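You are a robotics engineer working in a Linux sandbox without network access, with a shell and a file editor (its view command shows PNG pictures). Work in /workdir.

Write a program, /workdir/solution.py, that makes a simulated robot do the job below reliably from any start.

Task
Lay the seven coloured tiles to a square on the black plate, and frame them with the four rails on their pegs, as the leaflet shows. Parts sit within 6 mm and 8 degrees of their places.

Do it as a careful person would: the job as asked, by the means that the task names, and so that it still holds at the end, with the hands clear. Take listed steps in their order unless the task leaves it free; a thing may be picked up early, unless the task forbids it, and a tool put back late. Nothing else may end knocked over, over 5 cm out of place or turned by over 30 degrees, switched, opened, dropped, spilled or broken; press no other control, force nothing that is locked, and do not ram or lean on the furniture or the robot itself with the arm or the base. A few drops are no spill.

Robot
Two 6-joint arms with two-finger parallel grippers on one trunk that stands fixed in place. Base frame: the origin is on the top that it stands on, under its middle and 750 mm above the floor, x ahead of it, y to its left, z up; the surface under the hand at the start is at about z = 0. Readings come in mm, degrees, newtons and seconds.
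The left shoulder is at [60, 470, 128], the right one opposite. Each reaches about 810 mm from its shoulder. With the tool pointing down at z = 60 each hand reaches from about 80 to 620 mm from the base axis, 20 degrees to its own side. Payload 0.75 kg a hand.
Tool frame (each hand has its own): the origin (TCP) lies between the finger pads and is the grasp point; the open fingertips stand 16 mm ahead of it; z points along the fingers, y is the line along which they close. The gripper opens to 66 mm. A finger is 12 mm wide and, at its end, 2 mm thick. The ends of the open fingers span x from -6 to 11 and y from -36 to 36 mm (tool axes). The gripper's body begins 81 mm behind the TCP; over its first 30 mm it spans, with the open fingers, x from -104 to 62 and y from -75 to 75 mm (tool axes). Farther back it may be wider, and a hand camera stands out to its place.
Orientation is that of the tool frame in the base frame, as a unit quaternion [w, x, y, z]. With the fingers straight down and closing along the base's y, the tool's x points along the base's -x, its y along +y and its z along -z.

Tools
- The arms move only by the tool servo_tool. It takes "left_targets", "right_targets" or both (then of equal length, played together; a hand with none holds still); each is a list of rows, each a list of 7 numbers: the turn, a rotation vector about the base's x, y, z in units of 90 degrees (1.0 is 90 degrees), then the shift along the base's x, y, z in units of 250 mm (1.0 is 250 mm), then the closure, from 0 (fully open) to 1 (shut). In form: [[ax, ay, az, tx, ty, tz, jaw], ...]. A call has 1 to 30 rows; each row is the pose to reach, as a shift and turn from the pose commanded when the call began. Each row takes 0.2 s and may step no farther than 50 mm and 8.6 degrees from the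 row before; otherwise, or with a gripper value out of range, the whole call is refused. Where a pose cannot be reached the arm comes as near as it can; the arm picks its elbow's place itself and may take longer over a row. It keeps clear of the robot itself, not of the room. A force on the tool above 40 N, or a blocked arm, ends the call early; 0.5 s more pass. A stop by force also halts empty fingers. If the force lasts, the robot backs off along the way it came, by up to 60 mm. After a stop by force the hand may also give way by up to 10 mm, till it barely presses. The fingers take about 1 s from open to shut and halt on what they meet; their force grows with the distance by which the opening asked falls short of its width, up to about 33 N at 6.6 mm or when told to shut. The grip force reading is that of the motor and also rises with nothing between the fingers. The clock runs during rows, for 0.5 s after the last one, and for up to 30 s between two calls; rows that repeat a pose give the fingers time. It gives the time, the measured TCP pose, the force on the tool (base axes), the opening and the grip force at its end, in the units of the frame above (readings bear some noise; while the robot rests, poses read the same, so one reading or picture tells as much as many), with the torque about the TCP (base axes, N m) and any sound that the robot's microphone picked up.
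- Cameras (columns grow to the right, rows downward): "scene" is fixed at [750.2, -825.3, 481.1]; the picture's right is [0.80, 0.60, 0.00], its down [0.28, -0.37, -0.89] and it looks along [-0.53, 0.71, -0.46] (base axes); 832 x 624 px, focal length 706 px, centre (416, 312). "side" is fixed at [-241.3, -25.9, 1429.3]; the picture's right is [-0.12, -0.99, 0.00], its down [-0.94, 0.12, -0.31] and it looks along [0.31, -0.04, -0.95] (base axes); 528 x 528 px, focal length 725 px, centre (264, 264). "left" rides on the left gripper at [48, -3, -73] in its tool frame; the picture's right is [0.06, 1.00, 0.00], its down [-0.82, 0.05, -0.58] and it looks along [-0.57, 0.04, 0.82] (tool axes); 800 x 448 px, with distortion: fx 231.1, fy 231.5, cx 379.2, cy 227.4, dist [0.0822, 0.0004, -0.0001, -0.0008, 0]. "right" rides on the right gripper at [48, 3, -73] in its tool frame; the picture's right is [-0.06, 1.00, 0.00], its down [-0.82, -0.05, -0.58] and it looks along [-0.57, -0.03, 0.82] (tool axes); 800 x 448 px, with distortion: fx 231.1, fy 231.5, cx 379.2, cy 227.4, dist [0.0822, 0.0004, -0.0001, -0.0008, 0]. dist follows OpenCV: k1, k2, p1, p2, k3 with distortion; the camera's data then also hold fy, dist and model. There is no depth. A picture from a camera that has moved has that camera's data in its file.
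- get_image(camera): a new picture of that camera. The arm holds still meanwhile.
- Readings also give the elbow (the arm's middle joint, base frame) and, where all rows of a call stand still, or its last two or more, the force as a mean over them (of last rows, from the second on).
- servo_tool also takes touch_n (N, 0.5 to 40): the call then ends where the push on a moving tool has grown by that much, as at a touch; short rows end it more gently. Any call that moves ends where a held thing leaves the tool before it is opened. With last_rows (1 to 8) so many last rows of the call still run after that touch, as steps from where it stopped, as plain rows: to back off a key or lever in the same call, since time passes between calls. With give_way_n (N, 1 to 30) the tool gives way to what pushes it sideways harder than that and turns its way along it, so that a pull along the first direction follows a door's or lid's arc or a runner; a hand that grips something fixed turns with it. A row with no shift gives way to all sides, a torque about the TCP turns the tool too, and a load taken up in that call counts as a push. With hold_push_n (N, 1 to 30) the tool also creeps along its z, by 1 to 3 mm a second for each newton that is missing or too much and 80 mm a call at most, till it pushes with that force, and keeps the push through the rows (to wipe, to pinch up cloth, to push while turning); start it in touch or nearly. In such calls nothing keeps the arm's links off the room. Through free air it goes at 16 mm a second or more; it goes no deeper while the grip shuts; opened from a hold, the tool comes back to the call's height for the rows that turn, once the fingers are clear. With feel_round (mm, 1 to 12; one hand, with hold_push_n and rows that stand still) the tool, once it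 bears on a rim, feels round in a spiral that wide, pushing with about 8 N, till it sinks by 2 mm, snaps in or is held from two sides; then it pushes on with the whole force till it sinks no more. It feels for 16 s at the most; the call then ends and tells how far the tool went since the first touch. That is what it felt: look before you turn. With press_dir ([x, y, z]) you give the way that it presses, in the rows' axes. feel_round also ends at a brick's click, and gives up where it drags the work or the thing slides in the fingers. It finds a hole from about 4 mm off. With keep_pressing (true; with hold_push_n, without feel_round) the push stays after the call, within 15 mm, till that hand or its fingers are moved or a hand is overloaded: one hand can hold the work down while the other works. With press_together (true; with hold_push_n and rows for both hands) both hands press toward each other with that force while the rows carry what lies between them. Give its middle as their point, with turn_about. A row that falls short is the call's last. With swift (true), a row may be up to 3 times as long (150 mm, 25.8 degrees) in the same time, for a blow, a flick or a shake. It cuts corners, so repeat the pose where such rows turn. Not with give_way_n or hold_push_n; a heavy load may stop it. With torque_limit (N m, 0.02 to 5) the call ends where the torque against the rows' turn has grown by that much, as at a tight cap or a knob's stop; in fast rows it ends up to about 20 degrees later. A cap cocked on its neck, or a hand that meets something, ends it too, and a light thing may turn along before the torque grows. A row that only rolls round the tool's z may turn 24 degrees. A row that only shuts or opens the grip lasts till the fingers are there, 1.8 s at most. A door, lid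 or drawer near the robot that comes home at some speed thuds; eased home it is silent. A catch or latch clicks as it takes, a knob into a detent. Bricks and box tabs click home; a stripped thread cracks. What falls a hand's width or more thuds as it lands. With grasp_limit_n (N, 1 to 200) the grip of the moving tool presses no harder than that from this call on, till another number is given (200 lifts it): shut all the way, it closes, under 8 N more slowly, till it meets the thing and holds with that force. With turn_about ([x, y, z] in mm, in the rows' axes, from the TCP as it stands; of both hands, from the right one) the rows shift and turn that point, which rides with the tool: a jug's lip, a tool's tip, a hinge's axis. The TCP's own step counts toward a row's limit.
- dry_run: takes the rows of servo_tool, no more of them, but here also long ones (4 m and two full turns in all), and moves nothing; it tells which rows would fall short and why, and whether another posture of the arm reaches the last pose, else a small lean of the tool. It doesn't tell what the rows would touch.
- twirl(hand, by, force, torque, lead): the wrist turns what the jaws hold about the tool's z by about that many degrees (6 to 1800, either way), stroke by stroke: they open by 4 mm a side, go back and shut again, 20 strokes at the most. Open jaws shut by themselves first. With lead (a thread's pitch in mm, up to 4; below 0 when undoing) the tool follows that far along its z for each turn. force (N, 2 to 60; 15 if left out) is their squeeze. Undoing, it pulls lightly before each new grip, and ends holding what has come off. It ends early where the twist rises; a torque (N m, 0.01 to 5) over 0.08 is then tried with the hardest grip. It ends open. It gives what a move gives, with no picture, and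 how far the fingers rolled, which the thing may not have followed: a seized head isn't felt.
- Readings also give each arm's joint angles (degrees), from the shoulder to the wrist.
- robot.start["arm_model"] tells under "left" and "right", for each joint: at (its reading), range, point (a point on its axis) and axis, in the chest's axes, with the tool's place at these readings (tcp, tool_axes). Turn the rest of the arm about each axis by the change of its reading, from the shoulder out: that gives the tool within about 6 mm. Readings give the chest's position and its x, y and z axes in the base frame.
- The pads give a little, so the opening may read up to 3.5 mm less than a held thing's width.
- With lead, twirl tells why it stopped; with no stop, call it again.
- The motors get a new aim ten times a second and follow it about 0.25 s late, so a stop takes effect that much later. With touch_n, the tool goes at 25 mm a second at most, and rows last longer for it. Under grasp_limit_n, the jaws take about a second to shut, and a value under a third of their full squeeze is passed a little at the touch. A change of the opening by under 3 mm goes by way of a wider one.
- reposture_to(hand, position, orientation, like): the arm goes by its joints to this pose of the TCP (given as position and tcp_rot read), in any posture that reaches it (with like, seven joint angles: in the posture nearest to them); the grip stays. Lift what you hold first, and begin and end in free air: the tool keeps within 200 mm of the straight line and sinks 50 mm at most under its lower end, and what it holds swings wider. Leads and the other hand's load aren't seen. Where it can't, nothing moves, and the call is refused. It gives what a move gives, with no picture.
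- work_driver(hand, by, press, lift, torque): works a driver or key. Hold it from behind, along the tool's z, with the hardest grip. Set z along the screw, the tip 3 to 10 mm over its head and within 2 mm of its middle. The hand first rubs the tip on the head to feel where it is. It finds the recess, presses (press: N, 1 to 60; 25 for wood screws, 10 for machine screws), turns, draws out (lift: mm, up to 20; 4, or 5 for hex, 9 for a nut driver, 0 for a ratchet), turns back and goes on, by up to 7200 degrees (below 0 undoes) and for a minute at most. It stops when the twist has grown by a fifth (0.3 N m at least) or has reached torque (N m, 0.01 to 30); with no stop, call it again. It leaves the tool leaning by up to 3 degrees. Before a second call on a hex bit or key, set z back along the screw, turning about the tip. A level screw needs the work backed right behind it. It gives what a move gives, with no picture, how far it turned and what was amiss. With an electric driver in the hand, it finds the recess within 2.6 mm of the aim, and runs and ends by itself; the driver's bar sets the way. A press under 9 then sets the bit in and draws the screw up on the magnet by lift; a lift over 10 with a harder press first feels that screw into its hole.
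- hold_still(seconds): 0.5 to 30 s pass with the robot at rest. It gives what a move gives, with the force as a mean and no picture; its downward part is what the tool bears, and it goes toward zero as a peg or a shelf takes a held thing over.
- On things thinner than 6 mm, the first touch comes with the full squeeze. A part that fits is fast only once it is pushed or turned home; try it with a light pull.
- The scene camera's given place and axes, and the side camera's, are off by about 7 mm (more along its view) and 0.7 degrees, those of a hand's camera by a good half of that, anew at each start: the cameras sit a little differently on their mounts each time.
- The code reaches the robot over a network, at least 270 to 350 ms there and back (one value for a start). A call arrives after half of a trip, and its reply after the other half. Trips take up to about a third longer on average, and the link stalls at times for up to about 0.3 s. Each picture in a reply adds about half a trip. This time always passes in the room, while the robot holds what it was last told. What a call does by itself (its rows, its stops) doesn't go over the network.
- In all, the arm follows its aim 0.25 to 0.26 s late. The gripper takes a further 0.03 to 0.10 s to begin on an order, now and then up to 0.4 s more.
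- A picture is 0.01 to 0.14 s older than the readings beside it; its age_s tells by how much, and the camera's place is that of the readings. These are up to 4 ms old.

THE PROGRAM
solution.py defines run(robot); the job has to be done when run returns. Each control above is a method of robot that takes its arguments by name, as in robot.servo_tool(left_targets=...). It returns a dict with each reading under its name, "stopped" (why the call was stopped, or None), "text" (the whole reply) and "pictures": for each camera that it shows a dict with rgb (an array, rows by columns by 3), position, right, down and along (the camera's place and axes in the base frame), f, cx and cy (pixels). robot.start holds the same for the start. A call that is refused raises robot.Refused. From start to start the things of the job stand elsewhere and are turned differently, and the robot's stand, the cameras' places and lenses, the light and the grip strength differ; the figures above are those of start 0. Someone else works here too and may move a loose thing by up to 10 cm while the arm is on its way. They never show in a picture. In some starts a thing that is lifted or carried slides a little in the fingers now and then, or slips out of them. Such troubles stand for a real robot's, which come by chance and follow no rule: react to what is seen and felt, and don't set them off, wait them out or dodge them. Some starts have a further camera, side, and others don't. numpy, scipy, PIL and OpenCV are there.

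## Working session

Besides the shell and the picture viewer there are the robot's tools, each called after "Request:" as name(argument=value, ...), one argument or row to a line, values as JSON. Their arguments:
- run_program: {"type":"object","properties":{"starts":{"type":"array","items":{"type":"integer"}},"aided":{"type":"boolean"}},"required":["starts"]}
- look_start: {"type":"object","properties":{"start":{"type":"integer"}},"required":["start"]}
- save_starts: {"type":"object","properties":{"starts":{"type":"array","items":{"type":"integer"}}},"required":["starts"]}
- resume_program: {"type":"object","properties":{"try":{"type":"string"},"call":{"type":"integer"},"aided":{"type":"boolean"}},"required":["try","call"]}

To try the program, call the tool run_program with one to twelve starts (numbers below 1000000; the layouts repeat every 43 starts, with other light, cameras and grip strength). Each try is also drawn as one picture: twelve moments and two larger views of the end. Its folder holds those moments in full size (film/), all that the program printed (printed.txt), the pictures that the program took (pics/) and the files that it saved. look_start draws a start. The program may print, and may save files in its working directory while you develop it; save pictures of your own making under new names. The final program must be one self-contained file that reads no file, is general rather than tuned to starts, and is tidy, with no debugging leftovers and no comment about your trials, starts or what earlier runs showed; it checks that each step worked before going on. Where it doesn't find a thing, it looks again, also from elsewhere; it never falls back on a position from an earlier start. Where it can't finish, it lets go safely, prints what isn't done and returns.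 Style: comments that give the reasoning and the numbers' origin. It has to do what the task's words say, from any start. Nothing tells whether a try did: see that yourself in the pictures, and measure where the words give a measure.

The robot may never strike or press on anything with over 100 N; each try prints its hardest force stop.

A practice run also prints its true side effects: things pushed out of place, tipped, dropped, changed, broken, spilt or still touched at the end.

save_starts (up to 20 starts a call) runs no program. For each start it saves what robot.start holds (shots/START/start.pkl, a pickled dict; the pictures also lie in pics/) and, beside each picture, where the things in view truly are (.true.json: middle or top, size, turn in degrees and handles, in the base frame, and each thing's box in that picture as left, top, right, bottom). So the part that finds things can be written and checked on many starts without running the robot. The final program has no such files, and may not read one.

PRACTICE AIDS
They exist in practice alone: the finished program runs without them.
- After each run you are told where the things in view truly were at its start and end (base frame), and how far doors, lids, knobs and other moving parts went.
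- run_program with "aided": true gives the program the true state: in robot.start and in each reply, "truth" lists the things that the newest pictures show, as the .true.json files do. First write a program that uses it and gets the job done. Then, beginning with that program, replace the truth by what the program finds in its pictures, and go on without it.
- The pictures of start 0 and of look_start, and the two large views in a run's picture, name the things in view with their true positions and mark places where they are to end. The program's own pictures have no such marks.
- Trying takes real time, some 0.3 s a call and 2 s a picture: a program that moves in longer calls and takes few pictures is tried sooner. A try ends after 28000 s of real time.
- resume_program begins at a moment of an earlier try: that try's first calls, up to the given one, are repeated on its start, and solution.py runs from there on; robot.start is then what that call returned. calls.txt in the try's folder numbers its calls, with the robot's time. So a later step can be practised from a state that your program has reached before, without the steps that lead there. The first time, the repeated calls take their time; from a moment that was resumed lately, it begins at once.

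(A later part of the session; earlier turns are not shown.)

```bash
cd /workdir && cat src/pa_fetch.py src/p3_arm.py
```

```text
# ------------------------------------------------------------ fetching parts

def tightness(room):
    """The cost of leaving the fingers only so much room; they land within a millimetre or so."""
    return 24 * ramp(room, 2.5, -3.5) ** 2


class Fetcher(Eyes):
    """Getting a part into a hand that can lay it, by way of a free place if need be."""

    def ways_to_take(self, part, but=()):
        """(cost, arm, grasp) for taking the part where it lies, if the things in but were gone."""
        ways = []
        for grasp in part.grasps:
            costs = cheapest((self.planner.cost(arm, part.T @ grasp.approach), arm) for arm in self.arms)
            if costs:
                fingers = apply(part.T @ grasp.approach, at_height(box(-12, 10, -1, 1) * (1, grasp.opening / 2 + 10), 0))
                tight = tightness(self.room_for(part, grasp, but)) + 20 * self.scene.strange(fingers)
                ways += [(cost + grasp.cost + tight, arm, grasp) for cost, arm in costs]
        return cheapest(ways)

    def direct_ways(self, part, ways, goal):
        """(cost, arm, grasp, end) for those ways that also reach the goal; goal and end are in the plate frame."""
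        return cheapest((cost + self.laying_cost(arm, grasp, self.scene.plate.T @ end), arm, grasp, end)
                        for cost, arm, grasp in ways if grasp.clumsiness < np.inf for end in part.alike(goal))

    def laying_cost(self, arm, grasp, T):
        return grasp.clumsiness + self.planner.cost(arm, T @ grasp.hand)

    def takers(self, part, goal):
        """(cost, arm, grasp) of the ways that suit each arm best for laying the part, wherever it comes from."""
        return [way for arm in self.arms
                for way in cheapest((grasp.cost + self.laying_cost(arm, grasp, self.scene.plate.T @ end), arm, grasp)
                                    for grasp in part.grasps if grasp.cost + grasp.clumsiness < 6
                                    for end in part.alike(goal))[:4]]

    def effort(self, part, but=()):
        return min((way[0] for way in self.ways_to_take(part, but)), default=np.inf)

    def in_the_way(self, part):
        """A loose part that has to go first: it lies on this one, on the plate, or where the fingers must go."""
        scene = self.scene
        loose = [other for other in scene.loose() if other is not part]
        for other in loose:
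            if other in scene.lying_on(part):
                return self.in_the_way(other) or other
        effort = self.effort(part)
        for other in loose:
            if not scene.lying_on(other):
                if other.middle[2] > PLATE_TOP and gap_between(other.footprint, scene.plate.footprint) < -12:
                    return other
                if effort > 4 and gap_between(other.footprint, part.footprint) < 20 \
                        and self.effort(other) + 2 < effort > self.effort(part, [other]) + 4:
                    return other
        return None

    def find_all(self):
        """Find the missing parts: near where they were, also on edge or under another part, else anywhere."""
        scene = self.scene
        for part in scene.missing():
            for point, height in ((part.last, 130), (None, 85)):
                point = part.hint if point is None else point
                if part.T is None and point is not None:
                    self.look_round(point, height)
        for part in scene.missing():
            if part.T is None and part.last is not None:
                shots = self.look_round(part.last, 110, 4)
                on_edge = scene.spot_on_edge(part, shots) if part.T is None and not part.is_rail else None
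                covering = [other for other in scene.loose() if outside(part.last, other.footprint) < 12]
                if on_edge is not None:
                    self.knock_over(on_edge)
                    self.look_round(on_edge[:3, 3], 110)
                elif part.T is None and covering:
                    self.relocate(max(covering, key=lambda other: other.middle[2]), 9)
                    self.look_round(part.last, 110)
        if scene.missing():
            self.search_all_over()
        if scene.missing():
            raise Trouble(f"{scene.missing()[0]} is nowhere to be seen")

    def clear_laid(self):
        """Take away what has fallen onto the laid parts or close beside them."""
        scene = self.scene
        for _ in range(8):
            near = [part for part in scene.loose() if part.middle[2] > PLATE_TOP
                    and any(other.laid and gap_between(part.footprint, other.footprint) < 15 for other in scene.parts)]
            if not near:
                break
            self.relocate(max(near, key=lambda part: part.middle[2] - self.effort(part) / 5), 9)
            self.inspect()

    def fetch(self, part, goal):
        """Take the part so that it can be laid at the goal. Returns the arm, and which like pose suits it."""
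        if tilt_of(part.T) > 2 * DEG or self.effort(part) > 4 or self.scene.lying_on(part):
            self.examine(part.middle, 85)
        for detours in range(7):
            limit = 7 + 2 * detours         # a grasp that costs more is only the last choice
            other = self.in_the_way(part)
            if other:
                self.relocate(other, limit)
                continue
            if part.flipped:
                self.turn_over(part)
                continue
            ways = [way for way in self.ways_to_take(part) if way[0] < limit]
            detour = min([way[0] for way in self.takers(part, goal)] + [20]) + 4 + 3 * detours
            for cost, arm, grasp, end in self.direct_ways(part, ways, goal)[:12]:
                if cost < ways[0][0] + detour and self.allowed(arm, part.T @ grasp.approach) \
                        and self.allowed(arm, self.scene.plate.T @ end @ grasp.hand):
                    note("fetch", part.name, arm.name, float(cost), float(grasp.cost))
                    self.pick(arm, part, grasp)
                    return arm, end
            self.relocate(part, limit)
        raise Trouble(f"no hand can bring {part} to its place")

    def relocate(self, part, limit):
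        """Move the part to a free place, from which one of the hands can bring it home."""
        cost, arm, grasp = next((way for way in self.ways_to_take(part)[:40]
                                 if self.allowed(way[1], part.T @ way[2].approach)), (np.inf, None, None))
        if cost > limit and self.draw_out(part, cost + 2):
            return
        if arm is None:
            raise Trouble(f"no hand can take {part}")
        T = self.free_place(arm, part, grasp.hand)
        note("relocate", part.name, arm.name, float(cost), float(grasp.cost), "to", T[:3, 3], yaw_of(T) / DEG)
        self.pick(arm, part, grasp)
        self.set_down(arm, T)

    def rakes(self, part, heading):
        """(cost, fork, gap) for setting the fingertips down behind the part; fork counts from under its middle."""
        forward = rot_z(heading)[:, 0]
        # Parted fingers steady the part. Shut ones fit into a narrow gap, but have to meet a side squarely.
        square = min(part.normals @ part.T[:3, :3].T @ forward) < -np.cos(20 * DEG)
        kinds = [(FORK, 0), (FORK, 180)] + [(0.0, 90), (0.0, 270)] * int(square)
        for (gap, turned), pitch in product(kinds, (0, 12, -12, 25, -25, 38, -38)):
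            height = max(apply(part.T, part.corners)[:, 2].min(), 0) + 0.8 + TIP_HALF * abs(np.sin(pitch * DEG))
            over = hand_pose((0, 0, height), heading + turned * DEG, pitch * DEG)
            shifts = -np.outer(np.arange(200), forward)
            room = finger_room(moved(over, part.middle * (1, 1, 0)), (gap, gap), [part], shifts[:, :2])
            yield abs(pitch) / 25 + 2 * (gap == 0), moved(over, shifts[np.argmax(room > RAKE_PLAY)]), gap

    def draw_out(self, part, limit):
        """Rake a part that the fingers cannot get round toward where they can, if that costs less than the limit."""
        cost, others, centre = self.planner.cost, self.scene.low_things(part), part.middle * (1, 1, 0)
        plain = [(part.T @ grasp.hand, (grasp.width, grasp.opening)) for grasp in part.grasps if grasp.cost < 0.1]
        ways = []
        for heading in np.arange(0, 360, 15) * DEG:
            rakes = list(self.rakes(part, heading))
            for shift in np.outer((12, 22, 40, 70, 100), rot_z(heading)[:, 0]):
                if not self.scene.can_slide(part, shift):
                    continue
                then = min(20, *(cost(arm, moved(T, shift)) + tightness(finger_room(moved(T, shift), gaps, others) - 2)
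                                 for arm in self.arms for T, gaps in plain)) + abs(norm(shift) - 35) / 70
                for bother, fork, gap in rakes:
                    start = moved(fork, centre)
                    if finger_room(start, (gap, gap), others, np.outer(np.linspace(0, 1, 9), shift[:2])).min() > 2:
                        ways += [(max(cost(arm, start), cost(arm, moved(start, shift))) + bother + then,
                                  arm, fork, gap, shift) for arm in self.arms]
        for effort, arm, fork, gap, shift in cheapest(ways)[:30]:
            if effort < limit and self.allowed(arm, moved(fork, centre)):
                note("rake", part.name, arm.name, float(effort), tilt_of(fork) / DEG, fork[:3, 3], gap, shift)
                self.rake(arm, part, fork, gap, shift)
                self.find_all()
                return True
        return False

    def turn_over(self, part):
        """Take a tile that lies on its face at a slant of 25 degrees, swing it up by 100, and let it topple."""
        scene = self.scene
        arm, grasp = next(((arm, grasp) for cost, arm, grasp in self.ways_to_take(part) if cost < 8 and grasp.hand[2, 0] > 0.4
                           and self.allowed(arm, part.T @ grasp.approach)), (None, None))
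        if arm is None:
            return self.relocate(part, 9)
        room = scene.room(scene.low_things(part)).clip(0, 100)      # it may bounce by 50 mm
        places = cheapest((abs(norm(T[:2, 3] - arm.shoulder[:2]) - 400) / 5 - room[scene.grid.index(T[:3, 3])], T)
                          for yaw in np.arange(0, 360, 30) * DEG for T in scene.free_places(part, yaw)[::3])
        for _, T in places:
            # The tile is 96 mm long and falls toward the hand, whose body stays 30 mm above what is known to be low.
            above, drop = (T @ hand_pose((0, 40, z), np.pi / 2, pitch * DEG) for z, pitch in ((130, 0), (65, 75)))
            way, body = arm.line(above, drop, 15), apply(drop, HAND_HULL)
            if self.planner.cost(arm, above) < 2 and scene.strange(body[body[:, 2] < 100]) < 0.03 \
                    and all(map(arm.reaches, way)) and min(self.planner.clearance(arm, X) for X in way) > 30 and arm.would_reach([above], way[1::2]):
                note("turn over", arm.name, drop[:3, 3], yaw_of(above @ DOWN) / DEG, arm.joints_for(drop) / DEG)
                self.pick(arm, part, grasp)
                self.travel(arm, above)
                arm.go(drop, step=15)
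                arm.set_gap(OPEN)
                self.held = self.grasp = None
                part.lose(T[:3, 3])
                arm.go(above, step=15)
                return self.find_all()
        raise Trouble(f"there is no room to turn {part} over")

    def free_place(self, arm, part, hand):
        """Where this arm best leaves the part; hand is the hand's pose in the part's frame."""
        cost, home = self.planner.cost, self.scene.plate.T @ part.home
        takers = self.takers(part, part.home)

        def stretch(arm, T):
            return 4 * ramp(abs(norm(T[:2, 3] - arm.shoulder[:2]) - 380), 90, 220)

        def remoteness(T):
            return 4 * ramp(norm(T[:2, 3]), 170, 100) + norm(T[:2, 3] - home[:2, 3]) / 200

        places = [T for yaw in np.arange(0, 360, 30) * DEG for T in self.scene.free_places(part, yaw)]
        places.sort(key=lambda T: remoteness(T) + stretch(arm, T)
                    + min((last + stretch(taker, T) for last, taker, _ in takers), default=0))
        # A rail that was taken on its side is leaned past its tipping point (34 degrees), and then falls flat.
        rolls = (50 * DEG, -50 * DEG) if tilt_of(hand) > 60 * DEG else (0,)
        rated = cheapest((remoteness(T) + min([20] + [last + cost(taker, T @ grasp.hand) for last, taker, grasp in takers])
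                          + cost(arm, rest @ hand), rest) for T in places[:400]
                         for rest in (part.resting(T, T[2, 3], roll) for roll in rolls))
        for _, T in rated[:20]:
            if self.allowed(arm, T @ hand):
                return T
        raise Trouble(f"there is no free place for {part}")


# ---------------------------------------------------------------------- arms

OPEN = 66.0
# Friction lets a joint rest this far short of its command, with the wrist 500 mm out.
JOINT_PLAY = np.array([0.16, 1.0, 0.54, 0.24, 0.29, 0.22]) * DEG
STROKE = 35.0       # a descent this long, slowing down, ends within about 0.6 mm of where it last did



class Arm:
    """One arm, driven in terms of the true pose of its fingertips."""

    def __init__(self, robot, name):
        self.robot, self.name = robot, name
        self.side = 1 if name == "left" else -1
        self.shoulder = np.array([60.0, 470.0 * self.side, 128.0])
        self.mount = flat(-2.0, 0, 0, -TCP_TO_TIP - 1.5) @ tool_camera(self.side)
        self.tint = np.ones(3)          # the camera's colour cast
        self.errors = np.zeros(15)      # 6 joint zeros, 3 of the foot's place, 6 of the tip's pose
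        self.bias = np.zeros(6)         # joint angles behind the camera's pose, less those read
        self.heading = np.zeros(6)      # each joint's last direction
        self.read(robot.start)
        self.command = forward(self.shoulder, self.q + self.lead(self.q))
        self.jaw = 1 - min(self.gap / OPEN, 1.0)

    def read(self, reply):
        w, *xyz = reply[self.name + "_tcp_rot"]
        tcp = pose(Rotation.from_quat([*xyz, w]).as_matrix(), reply[self.name + "_position"])
        self.q = inverse(self.shoulder, tcp) + self.bias
        self.gap = reply[self.name + "_finger_gap"]
        self.force = np.array(reply[self.name + "_wrist_force"])

    def hand_at(self, q, errors=None):
        e = self.errors if errors is None else errors
        return forward(self.shoulder + e[6:9], q + e[:6]) @ flat(2.0, 0, 0, TCP_TO_TIP) @ twist(e[9:])

    @property
    def hand(self):
        return self.hand_at(self.q)

    def joints_for(self, T):
        e = self.errors
        return inverse(self.shoulder + e[6:9], T @ inv(flat(2.0, 0, 0, TCP_TO_TIP) @ twist(e[9:]))) - e[:6]

    def reaches(self, T):
        q = self.joints_for(T)
        return bool(np.all(q > JOINT_LOW) and np.all(q < JOINT_HIGH))

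    def bearing(self, point):
        return np.arctan2(*(point[:2] - self.shoulder[:2])[::-1])

    def lead(self, q):
        """How far each joint's command has to be ahead: its sag under gravity and its friction."""
        lever = ((rot_y(q[1]) @ UPPER_ARM)[0] + FOREARM * np.sin(q[1] + q[2])) / 500
        sag = np.array([0, -1.14 * lever, -0.27 * np.sin(q[1] + q[2]), 0, 0, 0]) * DEG
        return sag + self.heading * JOINT_PLAY * (1, max(1.2 * lever - 0.2, 0.3), 1, 1, 1, 1)

    def rows(self, poses):
        return [[*map(float, turn_of(T[:3, :3] @ self.command[:3, :3].T) / (90 * DEG)),
                 *map(float, (T[:3, 3] - self.command[:3, 3]) / 250), float(self.jaw)] for T in poses]

    def send(self, targets, **options):
        """Command TCP poses, cut into rows of a legal length. Returns why it stopped, if it did."""
        poses, last = [], self.command
        for T in targets:
            shift, swing = T[:3, 3] - last[:3, 3], turn_of(T[:3, :3] @ last[:3, :3].T)
            count = int(max(norm(shift) / 49, norm(swing) / (8.4 * DEG))) + 1
            poses += [pose(turn(swing * k) @ last[:3, :3], last[:3, 3] + shift * k)
                      for k in np.arange(1, count + 1) / count]
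            last = T
        for i in range(0, len(poses), 20):      # 20 rows turn by less than 180 degrees
            reply = self.robot.servo_tool(**{self.name + "_targets": self.rows(poses[i:i + 20])}, **options)
            self.command = poses[i:i + 20][-1]
            self.read(reply)
            if reply["stopped"]:
                self.heading = np.zeros(6)
                self.settle(1.0)
                return reply["stopped"]
        return None

    def settle(self, trust):
        """Rows count from a command that is never reported: infer it from where the arm rests."""
        inferred = forward(self.shoulder, self.q + self.lead(self.q))
        self.command = self.command @ twist(trust * twist_of(inv(self.command) @ inferred))

    def follow(self, path, trust=1.0, rest=False, **options):
        """Go through joint angles; trust says how much of the final miss is taken as lasting.

        While its command stays ahead, the arm creeps on by 1 to 3 mm, most of all when the
        jaws move. With rest, the command comes back to where the joints are free of strain.
        """
        targets, before = [], self.q
        for q in path:
            self.heading = np.clip(self.heading + (q - before) / (0.15 * DEG), -1, 1)
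            aim = q + self.lead(q)
            aim[2] = max(aim[2], JOINT_LOW[2] - 5 * DEG)
            targets.append(forward(self.shoulder, aim))
            before = q
        if rest:
            self.heading = np.zeros(6)
            targets.append(forward(self.shoulder, before + self.lead(before)))
        stopped = self.send(targets, **options)
        self.settle(trust)
        return stopped

    def line(self, A, B, step):
        """Poses along the straight line from A to B, turning the way that the wrist can."""
        def split(T):
            yaw, bearing = yaw_of(T @ DOWN), self.bearing(T[:3, 3])
            return np.r_[T[:3, 3], bearing + wrap(yaw - bearing), turn_of((rot_z(yaw) @ DOWN[:3, :3]).T @ T[:3, :3])]
        a, b = split(A), split(B)
        count = int(max(norm((b - a)[:3]) / step, norm((b - a)[3:]) / (7 * DEG))) + 1
        return [pose(rot_z(v[3]) @ DOWN[:3, :3] @ turn(v[4:]), v[:3]) for v in np.linspace(a, b, count + 1)[1:]]

    def go(self, *poses, step=35.0, **options):
        path = sum((self.line(A, B, step) for A, B in zip((self.hand,) + poses, poses)), [])
        return self.follow([self.joints_for(T) for T in path], **options)

    def rise(self, height):
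        """Back out along the fingers, gently, since they may be close beside something; then straight up."""
        out = [self.hand @ flat(0, 0, 0, -d) for d in (3.5, 11)]
        up = [raised(out[1], k * max(height - 11, 0)) for k in (0.45, 1)]
        return self.follow([self.joints_for(T) for T in out + up], trust=0.5)

    def relax(self):
        """Stay where the hand is, without pressing on whatever it touches."""
        self.follow([], trust=0.0, rest=True)

    def land(self, T, trust, slant=np.zeros(3)):
        """Come down on T, with every joint arriving from the same side each time. Returns the miss.

        slant is how far to the side the hand still is, for each millimetre of height.
        """
        q = self.joints_for(T)
        # Shoulder and elbow both have to move well, else one of them sticks.
        change = q - self.joints_for(raised(T, 5))
        share = np.clip(change[2] / change[1], 0.5, 2)
        back = (forward(self.shoulder, q - 0.01 * np.array([0, 1, share, 0, -1 - share, 0]))
                - forward(self.shoulder, q))[:3, 3]
        back = max((STROKE * (back / back[2] + k * slant) for k in (1, 1.4, 0.7)),
                   key=lambda back: min(*abs(q - self.joints_for(moved(T, back)))[1:3], 1.2 * DEG))
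        down = [self.joints_for(moved(T, k * back)) for k in (1, 0.74, 0.5, 0.3, 0.15, 0.06, 0)]
        aside = np.array([1, 0, 0, 1.5, 0, 1.5]) * DEG
        hand = self.hand
        climb = T[2, 3] + STROKE - hand[2, 3]
        up = [self.joints_for(raised(hand, k * climb)) for k in ((0.2, 0.6, 1) if climb > 22 else ())]
        stopped = self.follow(up + [down[0] - aside, down[0] - aside / 2] + down, trust, rest=True)
        if stopped:
            raise Trouble(f"the {self.name} hand was stopped on its way down: {stopped}")
        return self.hand[:3, 3] - T[:3, 3]

    def aim_gap(self, gap):
        """The opening to ask for in the rows to come."""
        self.jaw = float(np.clip(1 - gap / OPEN, 0, 1))

    def set_gap(self, gap):
        self.aim_gap(gap)
        self.send([self.command])

    def lengthen(self, length):
        """Take the fingertips as that much farther out; the camera stays where it is."""
        self.errors[11] += length
        self.mount = flat(0, 0, 0, -length) @ self.mount

    def would_reach(self, way, poses):
        """The robot's own word on whether, coming by that way, it reaches the poses without meeting itself."""
        rows = self.rows([forward(self.shoulder, self.joints_for(T)) for T in way + poses])
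        text = self.robot.dry_run(**{self.name + "_targets": rows})["text"]
        short = text.partition("fall short")[2].partition("(")[0].replace(",", " ").split()
        return not any(word.isdigit() and int(word) > len(way) for word in short)

    def look(self):
        picture = self.robot.get_image(camera=self.name)["pictures"][self.name]
        u, _, v = np.linalg.svd(np.array([picture["right"], picture["down"], picture["along"]]).T)
        q = inverse(self.shoulder, pose(u @ v, picture["position"]) @ inv(tool_camera(self.side)))
        # The picture's pose is steadier than the readings, and has a zero of its own.
        self.bias = self.bias + 0.4 * (q - self.q)
        self.q = q
        return Shot(self, picture, q)
```

```bash
cd /workdir && cat src/p8_hands.py; cat dev/t5.py; cat resume.sh build.sh
```

```text
# ------------------------------------------------------------ single actions

FORK, RAKE_PLAY = 20.0, 3.0     # for raking: an opening that no tile passes, and how far behind it the fingers land


class Hands:
    """Looking, picking, setting down and sliding, with one arm at a time."""

    def __init__(self, robot):
        self.arms = [Arm(robot, "left"), Arm(robot, "right")]
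        self.scene = Scene()
        self.planner = Planner(self.scene)
        self.active = None              # the arm that is out over the table
        self.held = None                # the part in its fingers ...
        self.grasp = None               # ... how it was taken ...
        self.grip = None                # ... and that part's pose in the hand frame
        self.plate_seen = True          # whether the last picture of the plate showed it in its place

    def park(self):
        arm, self.active = self.active, None
        if arm:
            self.move(arm, hand_pose((270, 440 * arm.side, 210), -45 * DEG * arm.side))

    def travel(self, arm, T):
        if arm is not self.active:
            self.park()
            self.active = arm
        self.move(arm, T)

    def move(self, arm, T):
        load = apply(self.grip, self.held.corners) if self.held else np.zeros((0, 3))
        start, end = (raised(X, max(0, TRAVEL_HEIGHT - X[2, 3])) for X in (arm.hand, T))
        way = self.planner.route(arm, start, end, load)
        stopped = arm.go(*([start] if start[2, 3] > arm.hand[2, 3] + 15 else []), *way, step=40)
        note("move", arm.name, T[:3, 3], yaw_of(T @ DOWN) / DEG, len(way), "miss", arm.hand[:3, 3] - end[:3, 3], stopped)
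        self.feel(arm)
        if norm(arm.hand[:3, 3] - end[:3, 3]) > 12 and not stopped:
            stopped = arm.go(end)
        if stopped or norm(arm.hand[:3, 3] - end[:3, 3]) > 25:
            raise Trouble(f"the {arm.name} hand did not get where it should: {stopped}")

    def allowed(self, arm, T):
        """Near its trunk or the arm's own foot, the robot has the last word on a pose."""
        if norm(T[:2, 3]) > 175 and norm(T[:2, 3] - arm.shoulder[:2]) > 230:
            return True
        if arm is not self.active:
            self.park()
        start = hand_pose(arm.shoulder * (1, 1, 0) + (250, -200 * arm.side, 90), -40 * DEG * arm.side)
        # Near its own body the robot only edges on, row by row: so the last stretch has many rows.
        way = [start] + arm.line(start, raised(T, 60), 150)[::-3][::-1] + [raised(T, h) for h in (45, 30, 20, 12, 10)]
        return arm.would_reach(way, [moved(T, d) for d in ((2, 2, 10), (-2, -2, 6), (2, -2, 2), (-2, 2, -1))])

    def overlook(self, point, height):
        """Pictures of a place from one side after another, the handiest first."""
        ways = []
        for arm, yaw, back in product([self.active] if self.held else self.arms,
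                                      np.arange(0, 360, 30) * DEG, (15, 60, 105, 150)):
            T = hand_pose(point * (1, 1, 0) + rot_z(yaw) @ (-back, 0, height), yaw)
            ways.append((self.planner.cost(arm, raised(T, -20)) + back / 40 + 2 * (arm is not self.active)
                         + 4 * ramp(norm(T[:2, 3] - arm.shoulder[:2]), 290, 220)
                         + 4 * ramp(norm(T[:2, 3]), 200, 150), arm, yaw, T))
        taken = []
        for cost, arm, yaw, T in sorted(ways, key=lambda way: way[0]):
            if cost < 9 and all(abs(wrap(yaw - other)) > 80 * DEG for other in taken):
                taken.append(yaw)
                self.travel(arm, T)
                yield self.look(arm)

    def look(self, arm):
        """A picture, from which the held part, the plate and the parts on it are measured anew."""
        shot, scene = arm.look(), self.scene
        self.feel(arm)
        if self.held:
            # The part may have slid in the fingers: a second, wider search shows that.
            part, prior = self.held, shot.hand @ self.grasp.aligned(self.grip)
            fits = [fit_part([shot], part, prior, self.grasp.doubt(slide, swing), reaches, lifted=True)
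                    for slide, swing, reaches in ((1.5, 0.7, (6, 4, 2, 2)), (6, 10, (20, 14, 8, 4, 2, 2)))]
            T, support, _ = fits[1] if fits[1][1] > fits[0][1] + 0.1 else fits[0]
            note("  held", part.name, twist_of(self.grasp.hand @ inv(shot.hand) @ T) / [1, 1, 1, DEG, DEG, DEG], float(fits[0][1]), float(fits[1][1]), "gap", arm.gap)
            if support > 0.4:
                self.grip = inv(shot.hand) @ T
            part.T = shot.hand @ self.grip
        if norm(shot.hand[:2, 3] - scene.anchor[:2, 3]) < 130:
            self.plate_seen = scene.refit_plate(shot)
            for part in scene.parts:
                if part.laid:
                    self.follow_up(shot, part)
        return shot

    def feel(self, arm):
        """Check that the held part is still between the fingers."""
        if self.held and arm.gap < self.grasp.width - 6:
            part, self.held, self.grasp = self.held, None, None
            part.lose(arm.hand[:3, 3])
            raise Trouble(f"{part} slipped out of the fingers")

    def follow_up(self, shot, part):
        """Update a part that lies on the plate; what the picture does not show stays as it was."""
        T = self.place_of(part)
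        guess = self.scene.plate.T @ flat(*T[:2, 3], yaw_of(T), PLATE_TOP)
        fit, support, _ = fit_part([shot], part, guess, spread(1.5, 0.4, 0.3, 1.5), (6, 3, 2), self.scene.parts)
        if support > 0.6 and tilt_of(T) < 2.5 * DEG:
            part.T = fit
        note("  laid", part.name, self.offset(part), float(support))

    def place_of(self, part):
        return inv(self.scene.plate.T) @ part.T

    def offset(self, part):
        """The part's distance from its place: away, to the left, up (mm) and turned (degrees)."""
        T = self.place_of(part)
        return np.r_[T[:3, 3] - part.home[:3, 3], wrap(yaw_of(T) - yaw_of(part.home), 2 * np.pi / part.folds) / DEG]

    def hover(self, arm, T):
        """Bring the hand over a pose on the plate, and look; someone may have moved the plate meanwhile."""
        scene = self.scene
        place = inv(scene.plate.T) @ T
        self.travel(arm, raised(T, 45))
        self.look(arm)
        if not self.plate_seen:
            self.find_plate()
            self.travel(arm, raised(scene.plate.T @ place, 45))
            self.look(arm)

    def find_plate(self):
        """Look at the plate from higher up. If it has been moved, that was by 100 mm at the most."""
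        scene, shots = self.scene, []
        for shot in self.overlook(scene.anchor[:3, 3], 170):
            if self.plate_seen:
                return
            shots.append(shot)
            guess = spot_plate(shots, [part for part in scene.parts if part.laid], scene.board)
            T, _, good, wanted = catch_plate(shot, guess, spread(8, 0.6, 0.15, 3), (14, 8, 5, 3, 2))
            note("find plate", T[:2, 3], yaw_of(T) / DEG, good, wanted)
            if good > max(40, 0.6 * wanted) and norm(T[:2, 3] - scene.anchor[:2, 3]) < 120:
                scene.anchor = flat(*T[:2, 3], yaw_of(T))
                scene.set_plate(T)
                return
        raise Trouble("the plate is not to be made out")

    def rehearse(self, arm, T, height, slant=np.zeros(3)):
        """Practise the descent in the air above T until the arm ends where it is asked to."""
        for trust in (0.9, 0.6, 0.5):
            miss = arm.land(raised(T, height), trust, slant)
            note("  rehearse", miss)
            if norm(miss) < (1.2 if trust > 0.8 else 1.8):
                break

    def descend(self, arm, T, beside, above):
        """Land on T within these tolerances; the fingers may end on something, which shows as height.

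        If they keep ending a little high, that is the table: far out, heights are up to 3 mm off.
        """
        for attempt in range(4):
            self.rehearse(arm, T, 16)
            miss = arm.land(T, 0.0)
            note("  land", miss, "force", arm.force)
            if norm(miss[:2]) < beside + 0.2 * attempt and miss[2] < above + 0.6 * attempt:
                return
        raise Trouble(f"the {arm.name} hand does not come down where it should")

    def room_for(self, part, grasp, but=()):
        """How much room the open fingers have beside other things and above the table."""
        T = part.T @ grasp.approach
        tips = apply(T, at_height(box(-TIP_HALF, TIP_HALF, -grasp.opening / 2, grasp.opening / 2), 0))
        return min(finger_room(T, (grasp.width, grasp.opening), self.scene.low_things(part, *but)),
                   3 * tips[:, 2].min() + 3)

    def pick(self, arm, part, grasp):
        self.grasp = grasp
        room = self.room_for(part, grasp)
        arm.aim_gap(OPEN)
        self.travel(arm, raised(part.T @ grasp.approach, 55))
        shots = [self.look(arm)]
        self.confirm(part, shots)
        self.review(shots[0], part.middle, 60, but=part)
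        if self.planner.cost(arm, part.T @ grasp.approach, 3) == np.inf or self.room_for(part, grasp) < min(room - 1, 0.5):
            raise Trouble(f"seen from close by, {part} needs another grasp")
        arm.aim_gap(grasp.opening)
        arm.land(raised(part.T @ grasp.approach, 22), 1.0)
        self.confirm(part, shots[:int(tilt_of(part.T) > 2 * DEG)] + [self.look(arm)])
        play, lower = (grasp.opening - grasp.width) / 2, 1.5 * min(part.missed, 2)
        self.descend(arm, raised(part.T @ grasp.approach, -lower), np.clip(play - 0.4, 1.3, 2.5), 1.8 + lower)
        grip = inv(arm.hand @ inv(grasp.approach) @ grasp.hand) @ part.T
        arm.relax()
        arm.set_gap(0)
        note("  closed", arm.gap, float(grasp.width))
        if not -3.8 < arm.gap - grasp.width < 2:        # the pads give by up to 3.5 mm
            part.missed += 1
            part.lose()         # they may have pushed it about
            arm.set_gap(grasp.opening)
            raise Trouble(f"the fingers did not close on {part}")
        self.held, self.grip, part.laid, part.missed = part, grasp.aligned(grip), False, 0
        arm.rise(45)
        self.look(arm)

    def review(self, shot, point, radius, but=None):
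        """Measure the loose parts round a point again, as far as this picture shows them well."""
        for part in self.scene.loose():
            if part is not but and part is not self.held and outside(point, part.footprint) < radius:
                self.scene.measure(part, [shot], part.T, (9, 6, 4, 2, 2), least=0.85 if part.is_rail else 0.7)

    def confirm(self, part, shots):
        """Measure a part from close by, just before it is taken."""
        if not self.scene.measure(part, shots, part.T, (14, 8, 4, 2, 2)):
            part.lose()
            self.grasp = None
            raise Trouble(f"{part} is no longer where it was")

    def release(self, arm, play):
        """Open by so much on each side, and go up with the fingers still that close."""
        arm.relax()
        note("  release", float(play), "tips", (inv(self.scene.plate.T) @ arm.hand)[:3, 3])
        arm.set_gap(min(OPEN, arm.gap + 1.3 + 2 * play))
        note("  released", arm.gap, "tips", (inv(self.scene.plate.T) @ arm.hand)[:3, 3])
        part, self.held, self.grasp = self.held, None, None
        part.T = arm.hand @ self.grip
        arm.rise(45)
        arm.aim_gap(OPEN)

    def set_down(self, arm, T):
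        """Leave the held part at a free place."""
        part = self.held
        self.travel(arm, raised(T @ inv(self.grip), 45))
        self.look(arm)
        hand = T @ inv(self.grip)
        arm.land(raised(hand, 16), 1.0)
        miss = arm.land(raised(hand, 0.5), 0.0)
        note("  set down", miss)
        self.feel(arm)
        self.release(arm, 5)
        part.T = part.resting(part.T, self.scene.floor_at(T[:2, 3]), 0)

    def rake(self, arm, part, fork, gap, shift):
        """Set the fingertips down behind the part, at fork from its centre, and draw it along by the shift."""
        self.travel(arm, raised(moved(fork, part.middle * (1, 1, 0)), 55))
        self.confirm(part, [self.look(arm)])
        arm.aim_gap(gap)
        start = moved(fork, part.middle * (1, 1, 0))
        self.descend(arm, start, 2.5, 3.5)
        # Aimed a little low, the tips brush the table rather than ride over the part.
        stopped = arm.go(raised(moved(start, shift + RAKE_PLAY * unit(shift)), -1), step=6, trust=0.5)
        note("  raked", arm.hand[:3, 3] - start[:3, 3], shift, arm.force, stopped)
        arm.rise(45)
        arm.aim_gap(OPEN)
        part.lose(part.middle + shift)      # it turns on the way

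    def knock_over(self, T):
        """Brush along x of T over a tile that stands there on edge; the lowest of them is 32 mm high."""
        scene, ways = self.scene, []
        for arm, heading, yaw in product(self.arms, (0, np.pi), np.arange(0, 360, 90) * DEG):
            start, end = (T @ flat(0, 0, heading) @ hand_pose((x, 0, 19), yaw) for x in (-24, 20))
            room = min(finger_room(X, (0, 0), scene.low_things()) for X in (start, end))
            free = min(outside(end[:3, 3], part.footprint) for part in scene.parts if part.T is not None)
            strange = scene.strange(np.vstack([apply(X, at_height(ring(8, 4), 0)) for X in (start, end)]))
            ways.append((max(self.planner.cost(arm, X) for X in (start, end)) + 20 * ramp(room, 4, 0)
                         + 20 * strange + 2 * ramp(free, 20, 0), arm, start, end))
        for _, arm, start, end in cheapest(ways)[:1]:
            arm.aim_gap(0)
            self.travel(arm, raised(start, 45))
            arm.land(start, 1.0)
            arm.go(end, step=8)
            arm.rise(45)
            arm.aim_gap(OPEN)

    def push(self, arm, tip, stroke):
        """Set the shut fingers down and open them, so that one of them pushes a tile along.

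        The jaws move far more exactly than the arm does. stroke(hand) gives the opening that brings
        the finger to its goal from where the hand has really come to rest; poses are in the plate frame.
        """
        plate = self.scene.plate
        arm.aim_gap(0)
        self.hover(arm, plate.T @ tip)
        arm.land(raised(plate.T @ tip, 20), 1.0)
        self.descend(arm, plate.T @ tip, 2.0, 1.3)
        arm.relax()
        hand = inv(plate.T) @ arm.hand
        arm.set_gap(stroke(hand))
        note("  pushed", float(stroke(hand)), arm.gap, "height", hand[2, 3] - PLATE_TOP, "gave", (inv(plate.T) @ arm.hand - hand)[:3, 3], "force", arm.force)
        arm.set_gap(0)
        arm.rise(45)
        arm.aim_gap(OPEN)
def trial(job):
    for name,what in NAMES:
        part=job.scene.tiles[name]
        try:
            job.examine(part.middle,85)
            note('effort',float(job.effort(part)))
            if what=='rake': job.draw_out(part,99)
            else: job.relocate(part,99)
            note('effort after',float(job.effort(part)),part.middle)
        except Trouble as e: note('TROUBLE',e); job.recover()
    job.park()
#!/bin/bash
# usage: resume.sh run call expfile : builds with the state kept at that call
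cd /workdir
python3 - "$@" <<'PY'
import sys,pickle,zlib,base64
K=pickle.load(open(f'runs/{sys.argv[1]}/keep.pkl','rb'));c=int(sys.argv[2])
print('kept at',list(K['states']))
s=base64.b64encode(zlib.compress(K['states'][c])).decode()
open('dev/_r.py','w').write(open('dev/x5.py').read()+f"\nimport zlib,base64\nSTATE=zlib.decompress(base64.b64decode('{s}'));BASE={int(sys.argv[4]) if len(sys.argv)>4 else c}\n"
 "def run(robot):\n    KEEP['base']=BASE\n    trial(restore(STATE,robot))\n"+open(sys.argv[3]).read())
PY
./build.sh dev/_r.py
#!/bin/bash
# usage: build.sh [experiment file]  -> dev build; build.sh final -> clean build
cd /workdir
if [ "$1" = final ]; then cat src/p*.py | grep -v -E '^ *(note|keep)\(' > solution.py; else cat src/p*.py $1 dev/rec.py > solution.py; fi
cat src/p*.py > dev/lib.py; printf '\ndef note(*a): print(*[np.round(x,2) if isinstance(x,(float,np.ndarray)) else x for x in a])\n' >> dev/lib.py
python3 -m py_compile solution.py
```

```bash
cd /workdir && ls runs | grep start150; ls runs/030_start150 runs/030_start150/pics | head -60; ls shots/21 shots/21/pics; cat src/p6_scene.py
```

```text
030_start150
035_start150
runs/030_start150:
calls.txt
film
film.png
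keep.pkl
log.pkl
notes.txt
pics
printed.txt
solution.py

runs/030_start150/pics:
000_left.json
000_left.png
000_right.json
000_right.png
000_scene.json
000_scene.png
000_side.json
000_side.png
005_left.json
005_left.png
007_left.json
007_left.png
009_left.json
009_left.png
012_left.json
012_left.png
014_left.json
014_left.png
018_left.json
018_left.png
022_right.json
022_right.png
024_right.json
024_right.png
026_right.json
026_right.png
029_right.json
029_right.png
031_right.json
031_right.png
035_right.json
035_right.png
037_right.json
037_right.png
040_right.json
040_right.png
042_right.json
042_right.png
045_right.json
045_right.png
047_right.json
047_right.png
050_right.json
050_right.png
054_left.json
054_left.png
056_left.json
056_left.png
shots/21:
pics
start.pkl

shots/21/pics:
000_left.json
000_left.png
000_left.true.json
000_right.json
000_right.png
000_right.true.json
000_scene.json
000_scene.png
000_scene.true.json
000_side.json
000_side.png
000_side.true.json


# ----------------------------------------------------------------- the scene

LEAFLET_HALF, LEAFLET_LENGTH, LEAFLET_LEAN = 211.0, 300.0, 28 * DEG     # an A3 sheet on a stand
BOARD_TOP = 10.0


class Scene:
    """What lies where on the table, as far as the pictures have shown it."""

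    def __init__(self):
        self.plate = Body(box(-1, 1, -1, 1) * PLATE_HALF, PLATE_TOP)
        self.anchor = None          # the plate's level pose, which each picture then refines
        self.pegs = [Body(ring(PEG_RADIUS + 0.2, 8), PEG_TOP) for _ in PEGS]
        self.board = Body(box(-95, 95, -100, 100), BOARD_TOP)
        ridge = LEAFLET_LENGTH * np.array([np.sin(LEAFLET_LEAN), np.cos(LEAFLET_LEAN)])
        self.leaflet = Body(np.array([(0, 0), (210, 0), ridge]), 2 * LEAFLET_HALF)      # lies on its side
        self.tiles = {name: Part(name) for name in TILES}
        self.rails = [Part("rail") for _ in range(4)]
        self.parts = [*self.tiles.values(), *self.rails]
        self.grid = Grid(-60, 680, -520, 520, 2.5)
        self.known = np.zeros(self.grid.shape, bool)      # cells that show the bare table or one of these things

    def set_plate(self, T):
        for part in self.parts:
            if part.laid:
                part.T = T @ inv(self.plate.T) @ part.T
        self.plate.T = T
        for peg, place in zip(self.pegs, PEGS):
            peg.T = T @ flat(*place)

    def low_things(self, *but):
        return [b for b in (self.plate, self.board, *self.pegs, *self.parts) if b.T is not None and b not in but]

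    def missing(self):
        return [part for part in self.parts if part.T is None]

    def loose(self):
        return [part for part in self.parts if part.T is not None and not part.laid]

    def floor_at(self, point):
        """Height of the plate, board or table under a point."""
        return max([b.height for b in (self.plate, self.board)
                    if b.T is not None and outside(point, b.footprint) < 0], default=0.0)

    def find_leaflet(self, shots):
        """Slide the sheet's outline about behind the plate until white paper ends just there."""
        papers = []
        for shot in shots:
            rgb = np.float32(shot.rgb / shot.arm.tint)
            top = rgb.max(axis=2)
            papers.append(ramp(np.ptp(rgb, axis=2) / (top + 1), 0.25, 0.15) * ramp(top, 110, 150))

        def border(inset):
            half = LEAFLET_HALF - inset
            face = [(0, y, inset) for y in np.linspace(-200, 200, 40)] + \
                [(0, y, z) for y in (-half, half) for z in np.linspace(10, 230, 30)]
            return np.array(face) @ rot_y(LEAFLET_LEAN).T

        inner, outer = (np.vstack([border(sign * d) for d in (2, 5, 10)]) for sign in (1, -1))

        def contrast(x):
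            total = 0
            for shot, paper in zip(shots, papers):
                a, b = (shot.project(apply(self.plate.T @ flat(*x), p)) for p in (inner, outer))
                both = shot.sees(a) & shot.sees(b)
                total += paper[tuple(np.int32(a[both] + 0.5).T[::-1])].sum()
                total -= paper[tuple(np.int32(b[both] + 0.5).T[::-1])].sum()
            return total

        x = np.array([PLATE_HALF + 70, 0.0, 0.0])
        for ranges in ((70, 200, 20 * DEG), (30, 100, 6 * DEG), (8, 12, 2 * DEG)):
            for step in np.diag(ranges):
                x = max((x + k * step for k in np.linspace(-1, 1, 41)), key=contrast)
        note("leaflet", x, float(contrast(x)))
        if contrast(x) > 100:
            self.leaflet.T = self.plate.T @ flat(*x) @ pose(rot_x(np.pi / 2), (0, LEAFLET_HALF, 0))

    def views(self, shots, grid, z):
        """Each picture as it falls on the plane at height z, with a weight for each cell."""
        points = np.dstack([grid.points, np.full(grid.shape, z)])
        result = []
        for shot in shots:
            rgb, seen = grid.view(shot, z)
            eye = shot.camera[:3, 3]
            if self.leaflet.T is not None:
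                seen &= ~self.leaflet.hides(eye, points)
            glare = ramp(rgb.min(axis=-1), 190, 235)
            result.append((shot, rgb, seen * (1.02 - glare) * ramp(norm(points - eye, axis=-1), 520, 200) ** 2))
        return result

    @staticmethod
    def evidence(views, name):
        """From -1 to 1 for each cell, whether it has the named colour; 0 where no picture tells."""
        votes = sum(weight * (2 * coloured(shot, rgb, name) - 1) for shot, rgb, weight in views)
        return votes / (sum(weight for _, _, weight in views) + 0.01)

    def survey(self, shots):
        """Find the board, the bare table and all parts that are still unknown."""
        low, high = self.views(shots, self.grid, 4), self.views(shots, self.grid, 16)
        if self.board.T is None:
            middle = self.views(shots, self.grid, BOARD_TOP)
            evidence = np.maximum(self.evidence(middle, "board"), -0.5 - 0.5 * self.evidence(middle, "table"))
            evidence[self.grid.mask(self.plate.footprint)] = -1
            score, x, y, yaw = self.grid.match(evidence, self.board.outline, 10, np.arange(-90, 90, 2) * DEG)
            note("board", float(score), x, y, yaw / DEG)
            self.board.T = flat(x, y, yaw) if score > 0.3 else None
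        for part in self.parts * 2:         # twice, since a part that lies on another helps to explain it
            if part.T is None:
                self.spot(part, {16: high} if part.is_rail else {4: low}, self.grid)
        self.chart(low, 12)

    def chart(self, views, margin):
        """Take as known what shows the bare table, and the things found with a margin for their shadows."""
        self.known |= self.evidence(views, "table") > 0.2
        brush = np.ones((2 * round(margin / self.grid.cell) + 1,) * 2, np.uint8)
        for body in self.low_things():
            self.known |= cv2.dilate(np.uint8(self.grid.mask(body.footprint)), brush) > 0

    def spot(self, part, layers, grid):
        """Match the part's shape to its colour's patches, and keep the first whose outline fits.

        layers holds the views for each height at which the part's top may be.
        """
        evidence = {z: self.evidence(views, part.name) for z, views in layers.items()}
        for other, layer in product(self.parts, evidence.values()):
            if other is not part and other.T is not None:
                # Another part may hide this one, or lie under it; a rail is never found twice.
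                there = grid.mask(other.footprint)
                layer[there] = -1 if other.name == part.name else 0.7 * layer[there].clip(0)
        yaws = np.arange(0, 360 / part.folds, 3 if part.is_rail else 8) * DEG
        for attempt in range(3):
            score, x, y, yaw, z, flipped = max((*grid.match(evidence[z], outline_of(part.name, flipped), 6, yaws), z, flipped)
                                               for z, flipped in product(layers, {False, part.name == "red"}))
            if score < 0.2:
                break
            if flipped != part.flipped:
                part.shape(flipped)
            guess = flat(x, y, yaw, max(z - part.height, self.floor_at(np.array([x, y]))))
            if not attempt:
                part.hint = guess[:3, 3]
            shots = sorted((shot for shot, _, _ in layers[z]),
                           key=lambda shot: -np.mean(shot.sees(shot.project(apply(guess, part.corners))))
                           / norm(shot.camera[:3, 3] - guess[:3, 3]) ** 2)[:3]
            there = grid.mask(hull(apply(guess, part.corners)))
            if evidence[z][there].mean() > 0.15 and self.measure(part, shots, guess, (9, 6, 4, 2, 2)):
                note("spot", part.name, float(score), z, flipped, float(evidence[z][there].mean()), part.middle, tilt_of(part.T) / DEG)
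                return
            for layer in evidence.values():
                layer[there] = -1

    def spot_on_edge(self, part, shots):
        """Where a fallen tile stands on an edge, with x across it: a thin line has its colour from foot to top."""
        x, y = part.last[:2]
        grid, floor = Grid(x - 100, x + 100, y - 100, y + 100, 1.0), self.floor_at(part.last[:2])
        possible, shown = np.ones(grid.shape, bool), np.zeros(grid.shape, int)
        for height in (5, 11, 17):
            for shot, rgb, weight in self.views(shots, grid, floor + height):
                shaded = np.max([coloured(shot, gain * rgb, part.name) for gain in (1, 1.4, 2)], axis=0)
                there = cv2.dilate(np.uint8(shaded > 0.5), np.ones((3, 3), np.uint8)) > 0
                possible &= there | (weight == 0)
                shown += there & (weight > 0)
        count, labels = cv2.connectedComponents(np.uint8(possible & (shown >= 3)))
        for patch in (labels == label for label in range(1, count)):
            if np.sum(shown[patch] >= 6) > 100:
                (across, along), axes = np.linalg.eigh(np.cov(grid.points[patch].T))
                note("  on edge", grid.points[patch].mean(axis=0), patch.sum(), np.sqrt([across, along]))
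                if across < 3 ** 2 and along > 9 ** 2:      # a toy cube of the same colour is 7 mm each way
                    return flat(*grid.points[patch].mean(axis=0), np.arctan2(axes[1, 0], axes[0, 0]), floor)
        return None

    def propped(self, part, T):
        """Whether the part, at T, rests on the edge of something or on another part."""
        footprint, middle = hull(apply(T, part.corners)), apply(T, (0, 0, part.height / 2))

        def under(body):
            if body not in self.parts:
                return outside(middle, body.footprint) > -3
            return body.middle[2] < middle[2] or body.laid and not (part.laid and part.is_rail >= body.is_rail)

        # To lean on a thing, a touch is enough; and the board's edge is known to some 5 mm only.
        margin = np.interp(tilt_of(T) / DEG, (2, 4, 10, 12, 55, 60), (-1.5, 1, 1, 6, 6, -1.5))
        return any(gap_between(footprint, body.footprint) < margin and under(body)
                   for body in self.low_things(part, *self.pegs))

    def measure(self, part, shots, guess, reaches, least=0.5):
        """Fit a part that lies somewhere, and keep its pose if the pictures bear it out.

        The right pose mostly explains 0.9 of the outline, a wrong roll of a rail only one
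        of its long edges. Where two poses do equally well, the plainer one is taken.
        """
        def level(T, on_side=False):
            """On a floor of known height, three of the six unknowns are settled."""
            doubt = np.diag([4, 0.7, 4, 0.004, 0.05, 0.004]) ** 2 if on_side else spread(4, 0.7, 0.2, 3)
            T = part.resting(T, self.floor_at(T[:2, 3]), np.pi / 2 * on_side)
            fit = fit_part(shots, part, T, doubt, reaches, self.parts)
            return fit[1] - 0.3 * self.propped(part, fit[0]) - 0.1 * on_side, fit

        def slanting(T):
            doubt = spread(5, 5, 6, 6) if part.is_rail and not part.laid else spread(5, 3, 3, 6)
            fit = T, support, _ = fit_part(shots, part, T, doubt, reaches, self.parts)
            rating = support - (0.06 if self.propped(part, T) else 0.26) - 0.08 * ramp(tilt_of(T) / DEG, 12, 30)
            if part.laid:       # heights over the plate are good to a millimetre: it neither sinks in nor floats
                heights = apply(T, at_height(part.outline, 0))[:, 2] - floor
                rating -= 0.3 * ramp(heights.min(), -0.8, -2.5) + 0.3 * ramp(heights.max(), 5, 3)
            return rating, fit

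        floor = self.floor_at(guess[:2, 3])
        rated = [level(guess)]
        if part.laid:       # it has most likely stayed; a wide search may take the shade of a rail for its edge
            fit = fit_part(shots, part, part.resting(guess, floor, 0), spread(1.5, 0.7, 0.2, 1.5), (3, 2, 2), self.parts)
            rated.append((fit[1] + 0.03, fit))
        elif tilt_of(guess) > 4 * DEG:      # a slant that was seen before is not given up for one that does no better
            fit = fit_part(shots, part, guess, spread(4, 4, 1, 3), reaches, self.parts)
            rated.append((fit[1] - 0.06, fit))
        if max(rating for rating, _ in rated) < 0.93:
            rolls = (0, 35, -35, 90) if part.is_rail and not part.laid else (0,)
            starts = [part.resting(guess, floor, roll * DEG) for roll in rolls]
            starts += [guess] * bool(tilt_of(guess) > DEG or guess[2, 3] > floor + 2)
            if part.laid and not part.is_rail:
                starts.append(raised(starts[0], TILE_HEIGHT / 2))
            elif not part.laid and self.propped(part, starts[0]):
                starts.append(raised(starts[0], TILE_HEIGHT))
            loose = [slanting(start) for start in starts]
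            T = max(loose, key=lambda item: item[1][1])[1][0]
            rated += loose + [level(T, tilt_of(T) > 60 * DEG)]
        T, support, doubt = max(rated, key=lambda item: item[0])[1]
        note("  measure", part.name, T[:3, 3], yaw_of(T) / DEG, "tilt", tilt_of(T) / DEG, float(support), float(doubt), np.array([r[0] for r in rated]))
        if support > least and doubt < 4:
            part.T = T if T[2, 2] > 0 else part.rolled(T, np.pi)
            return True
        return False

    def lying_on(self, part):
        """The parts that overlap this one from above."""
        return [other for other in self.parts if other is not part and other.T is not None
                and other.middle[2] > part.middle[2] + 1 and gap_between(part.footprint, other.footprint) < -1.5]

    def refit_plate(self, shot):
        """Follow the plate, which is loose and also seems to shift a little with the arm's posture.

        Returns whether the picture shows it where it is now taken to be.
        """
        T, _, good, wanted = near = fit_plate(shot, self.anchor, spread(0.8, 0.6, 0.15, 0.25), (4, 2), self.parts)
        if good < 0.9 * wanted or norm(T[:2, 3] - self.anchor[:2, 3]) > 1.2:
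            wide = fit_plate(shot, self.anchor, spread(4, 0.6, 0.15, 1.5), (12, 8, 4, 2), self.parts)
            if firmness(wide) > firmness(near):
                T, _, good, wanted = wide
                self.anchor = flat(*T[:2, 3], yaw_of(T))
        note("  plate", self.anchor[:2, 3], twist_of(inv(self.anchor) @ T) / [1, 1, 1, DEG, DEG, DEG], good, wanted)
        self.set_plate(T)
        return good >= 0.6 * wanted - 4

    def strange(self, points):
        """The share of the ground under these points' hull that may bear something unknown."""
        there = self.grid.mask(hull(points))
        return 1 - self.known[there].sum() / max(there.sum(), 1)

    def room(self, bodies=()):
        """For each cell, how far it is from anything unknown and from these bodies."""
        free = cv2.medianBlur(np.uint8(self.known), 5)
        for body in bodies:
            free[self.grid.mask(body.footprint)] = 0
        return cv2.distanceTransform(free, cv2.DIST_L2, 3) * self.grid.cell

    def can_slide(self, part, shift):
        """Whether the part, slid by the shift, meets nothing, and stays on the plate or ends on the bare table."""
        start, end = part.footprint, part.footprint + shift[:2]
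        bottom = apply(part.T, part.corners)[:, 2].min()
        on_plate = bottom > PLATE_TOP - 2 and outside(part.middle + shift, self.plate.footprint) < -15
        for body in self.low_things(part):
            before, between, after = (gap_between(p, body.footprint) for p in (start, hull(np.vstack([start, end])), end))
            if after < 10 and not on_plate or body.top > bottom + 1.5 and between < min(before, 4) - 0.5:
                return False
        return self.strange(end) < 0.05

    def free_places(self, part, yaw):
        """Poses in which the part would lie flat on the table or the board, with room for fingers."""
        points = self.grid.points[::5, ::5].reshape(-1, 2)
        outline = part.outline @ rot_z(yaw)[:2, :2].T
        rim = np.vstack([outline, (outline + np.roll(outline, 1, axis=0)) / 2])[:, None] + points
        floor = np.where(self.room()[self.grid.index(rim)].min(axis=0) > 20, 0.0, np.nan)
        for body in self.low_things(part):
            inside = (outside(rim, body.footprint).max(axis=0) < -6) & (body is self.board)
            floor[(gap_between(outline, body.footprint, points) < 14) & ~inside] = np.nan
            floor[inside] += body.height
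        return [flat(x, y, yaw, z) for (x, y), z in zip(points, floor) if z >= 0]
```

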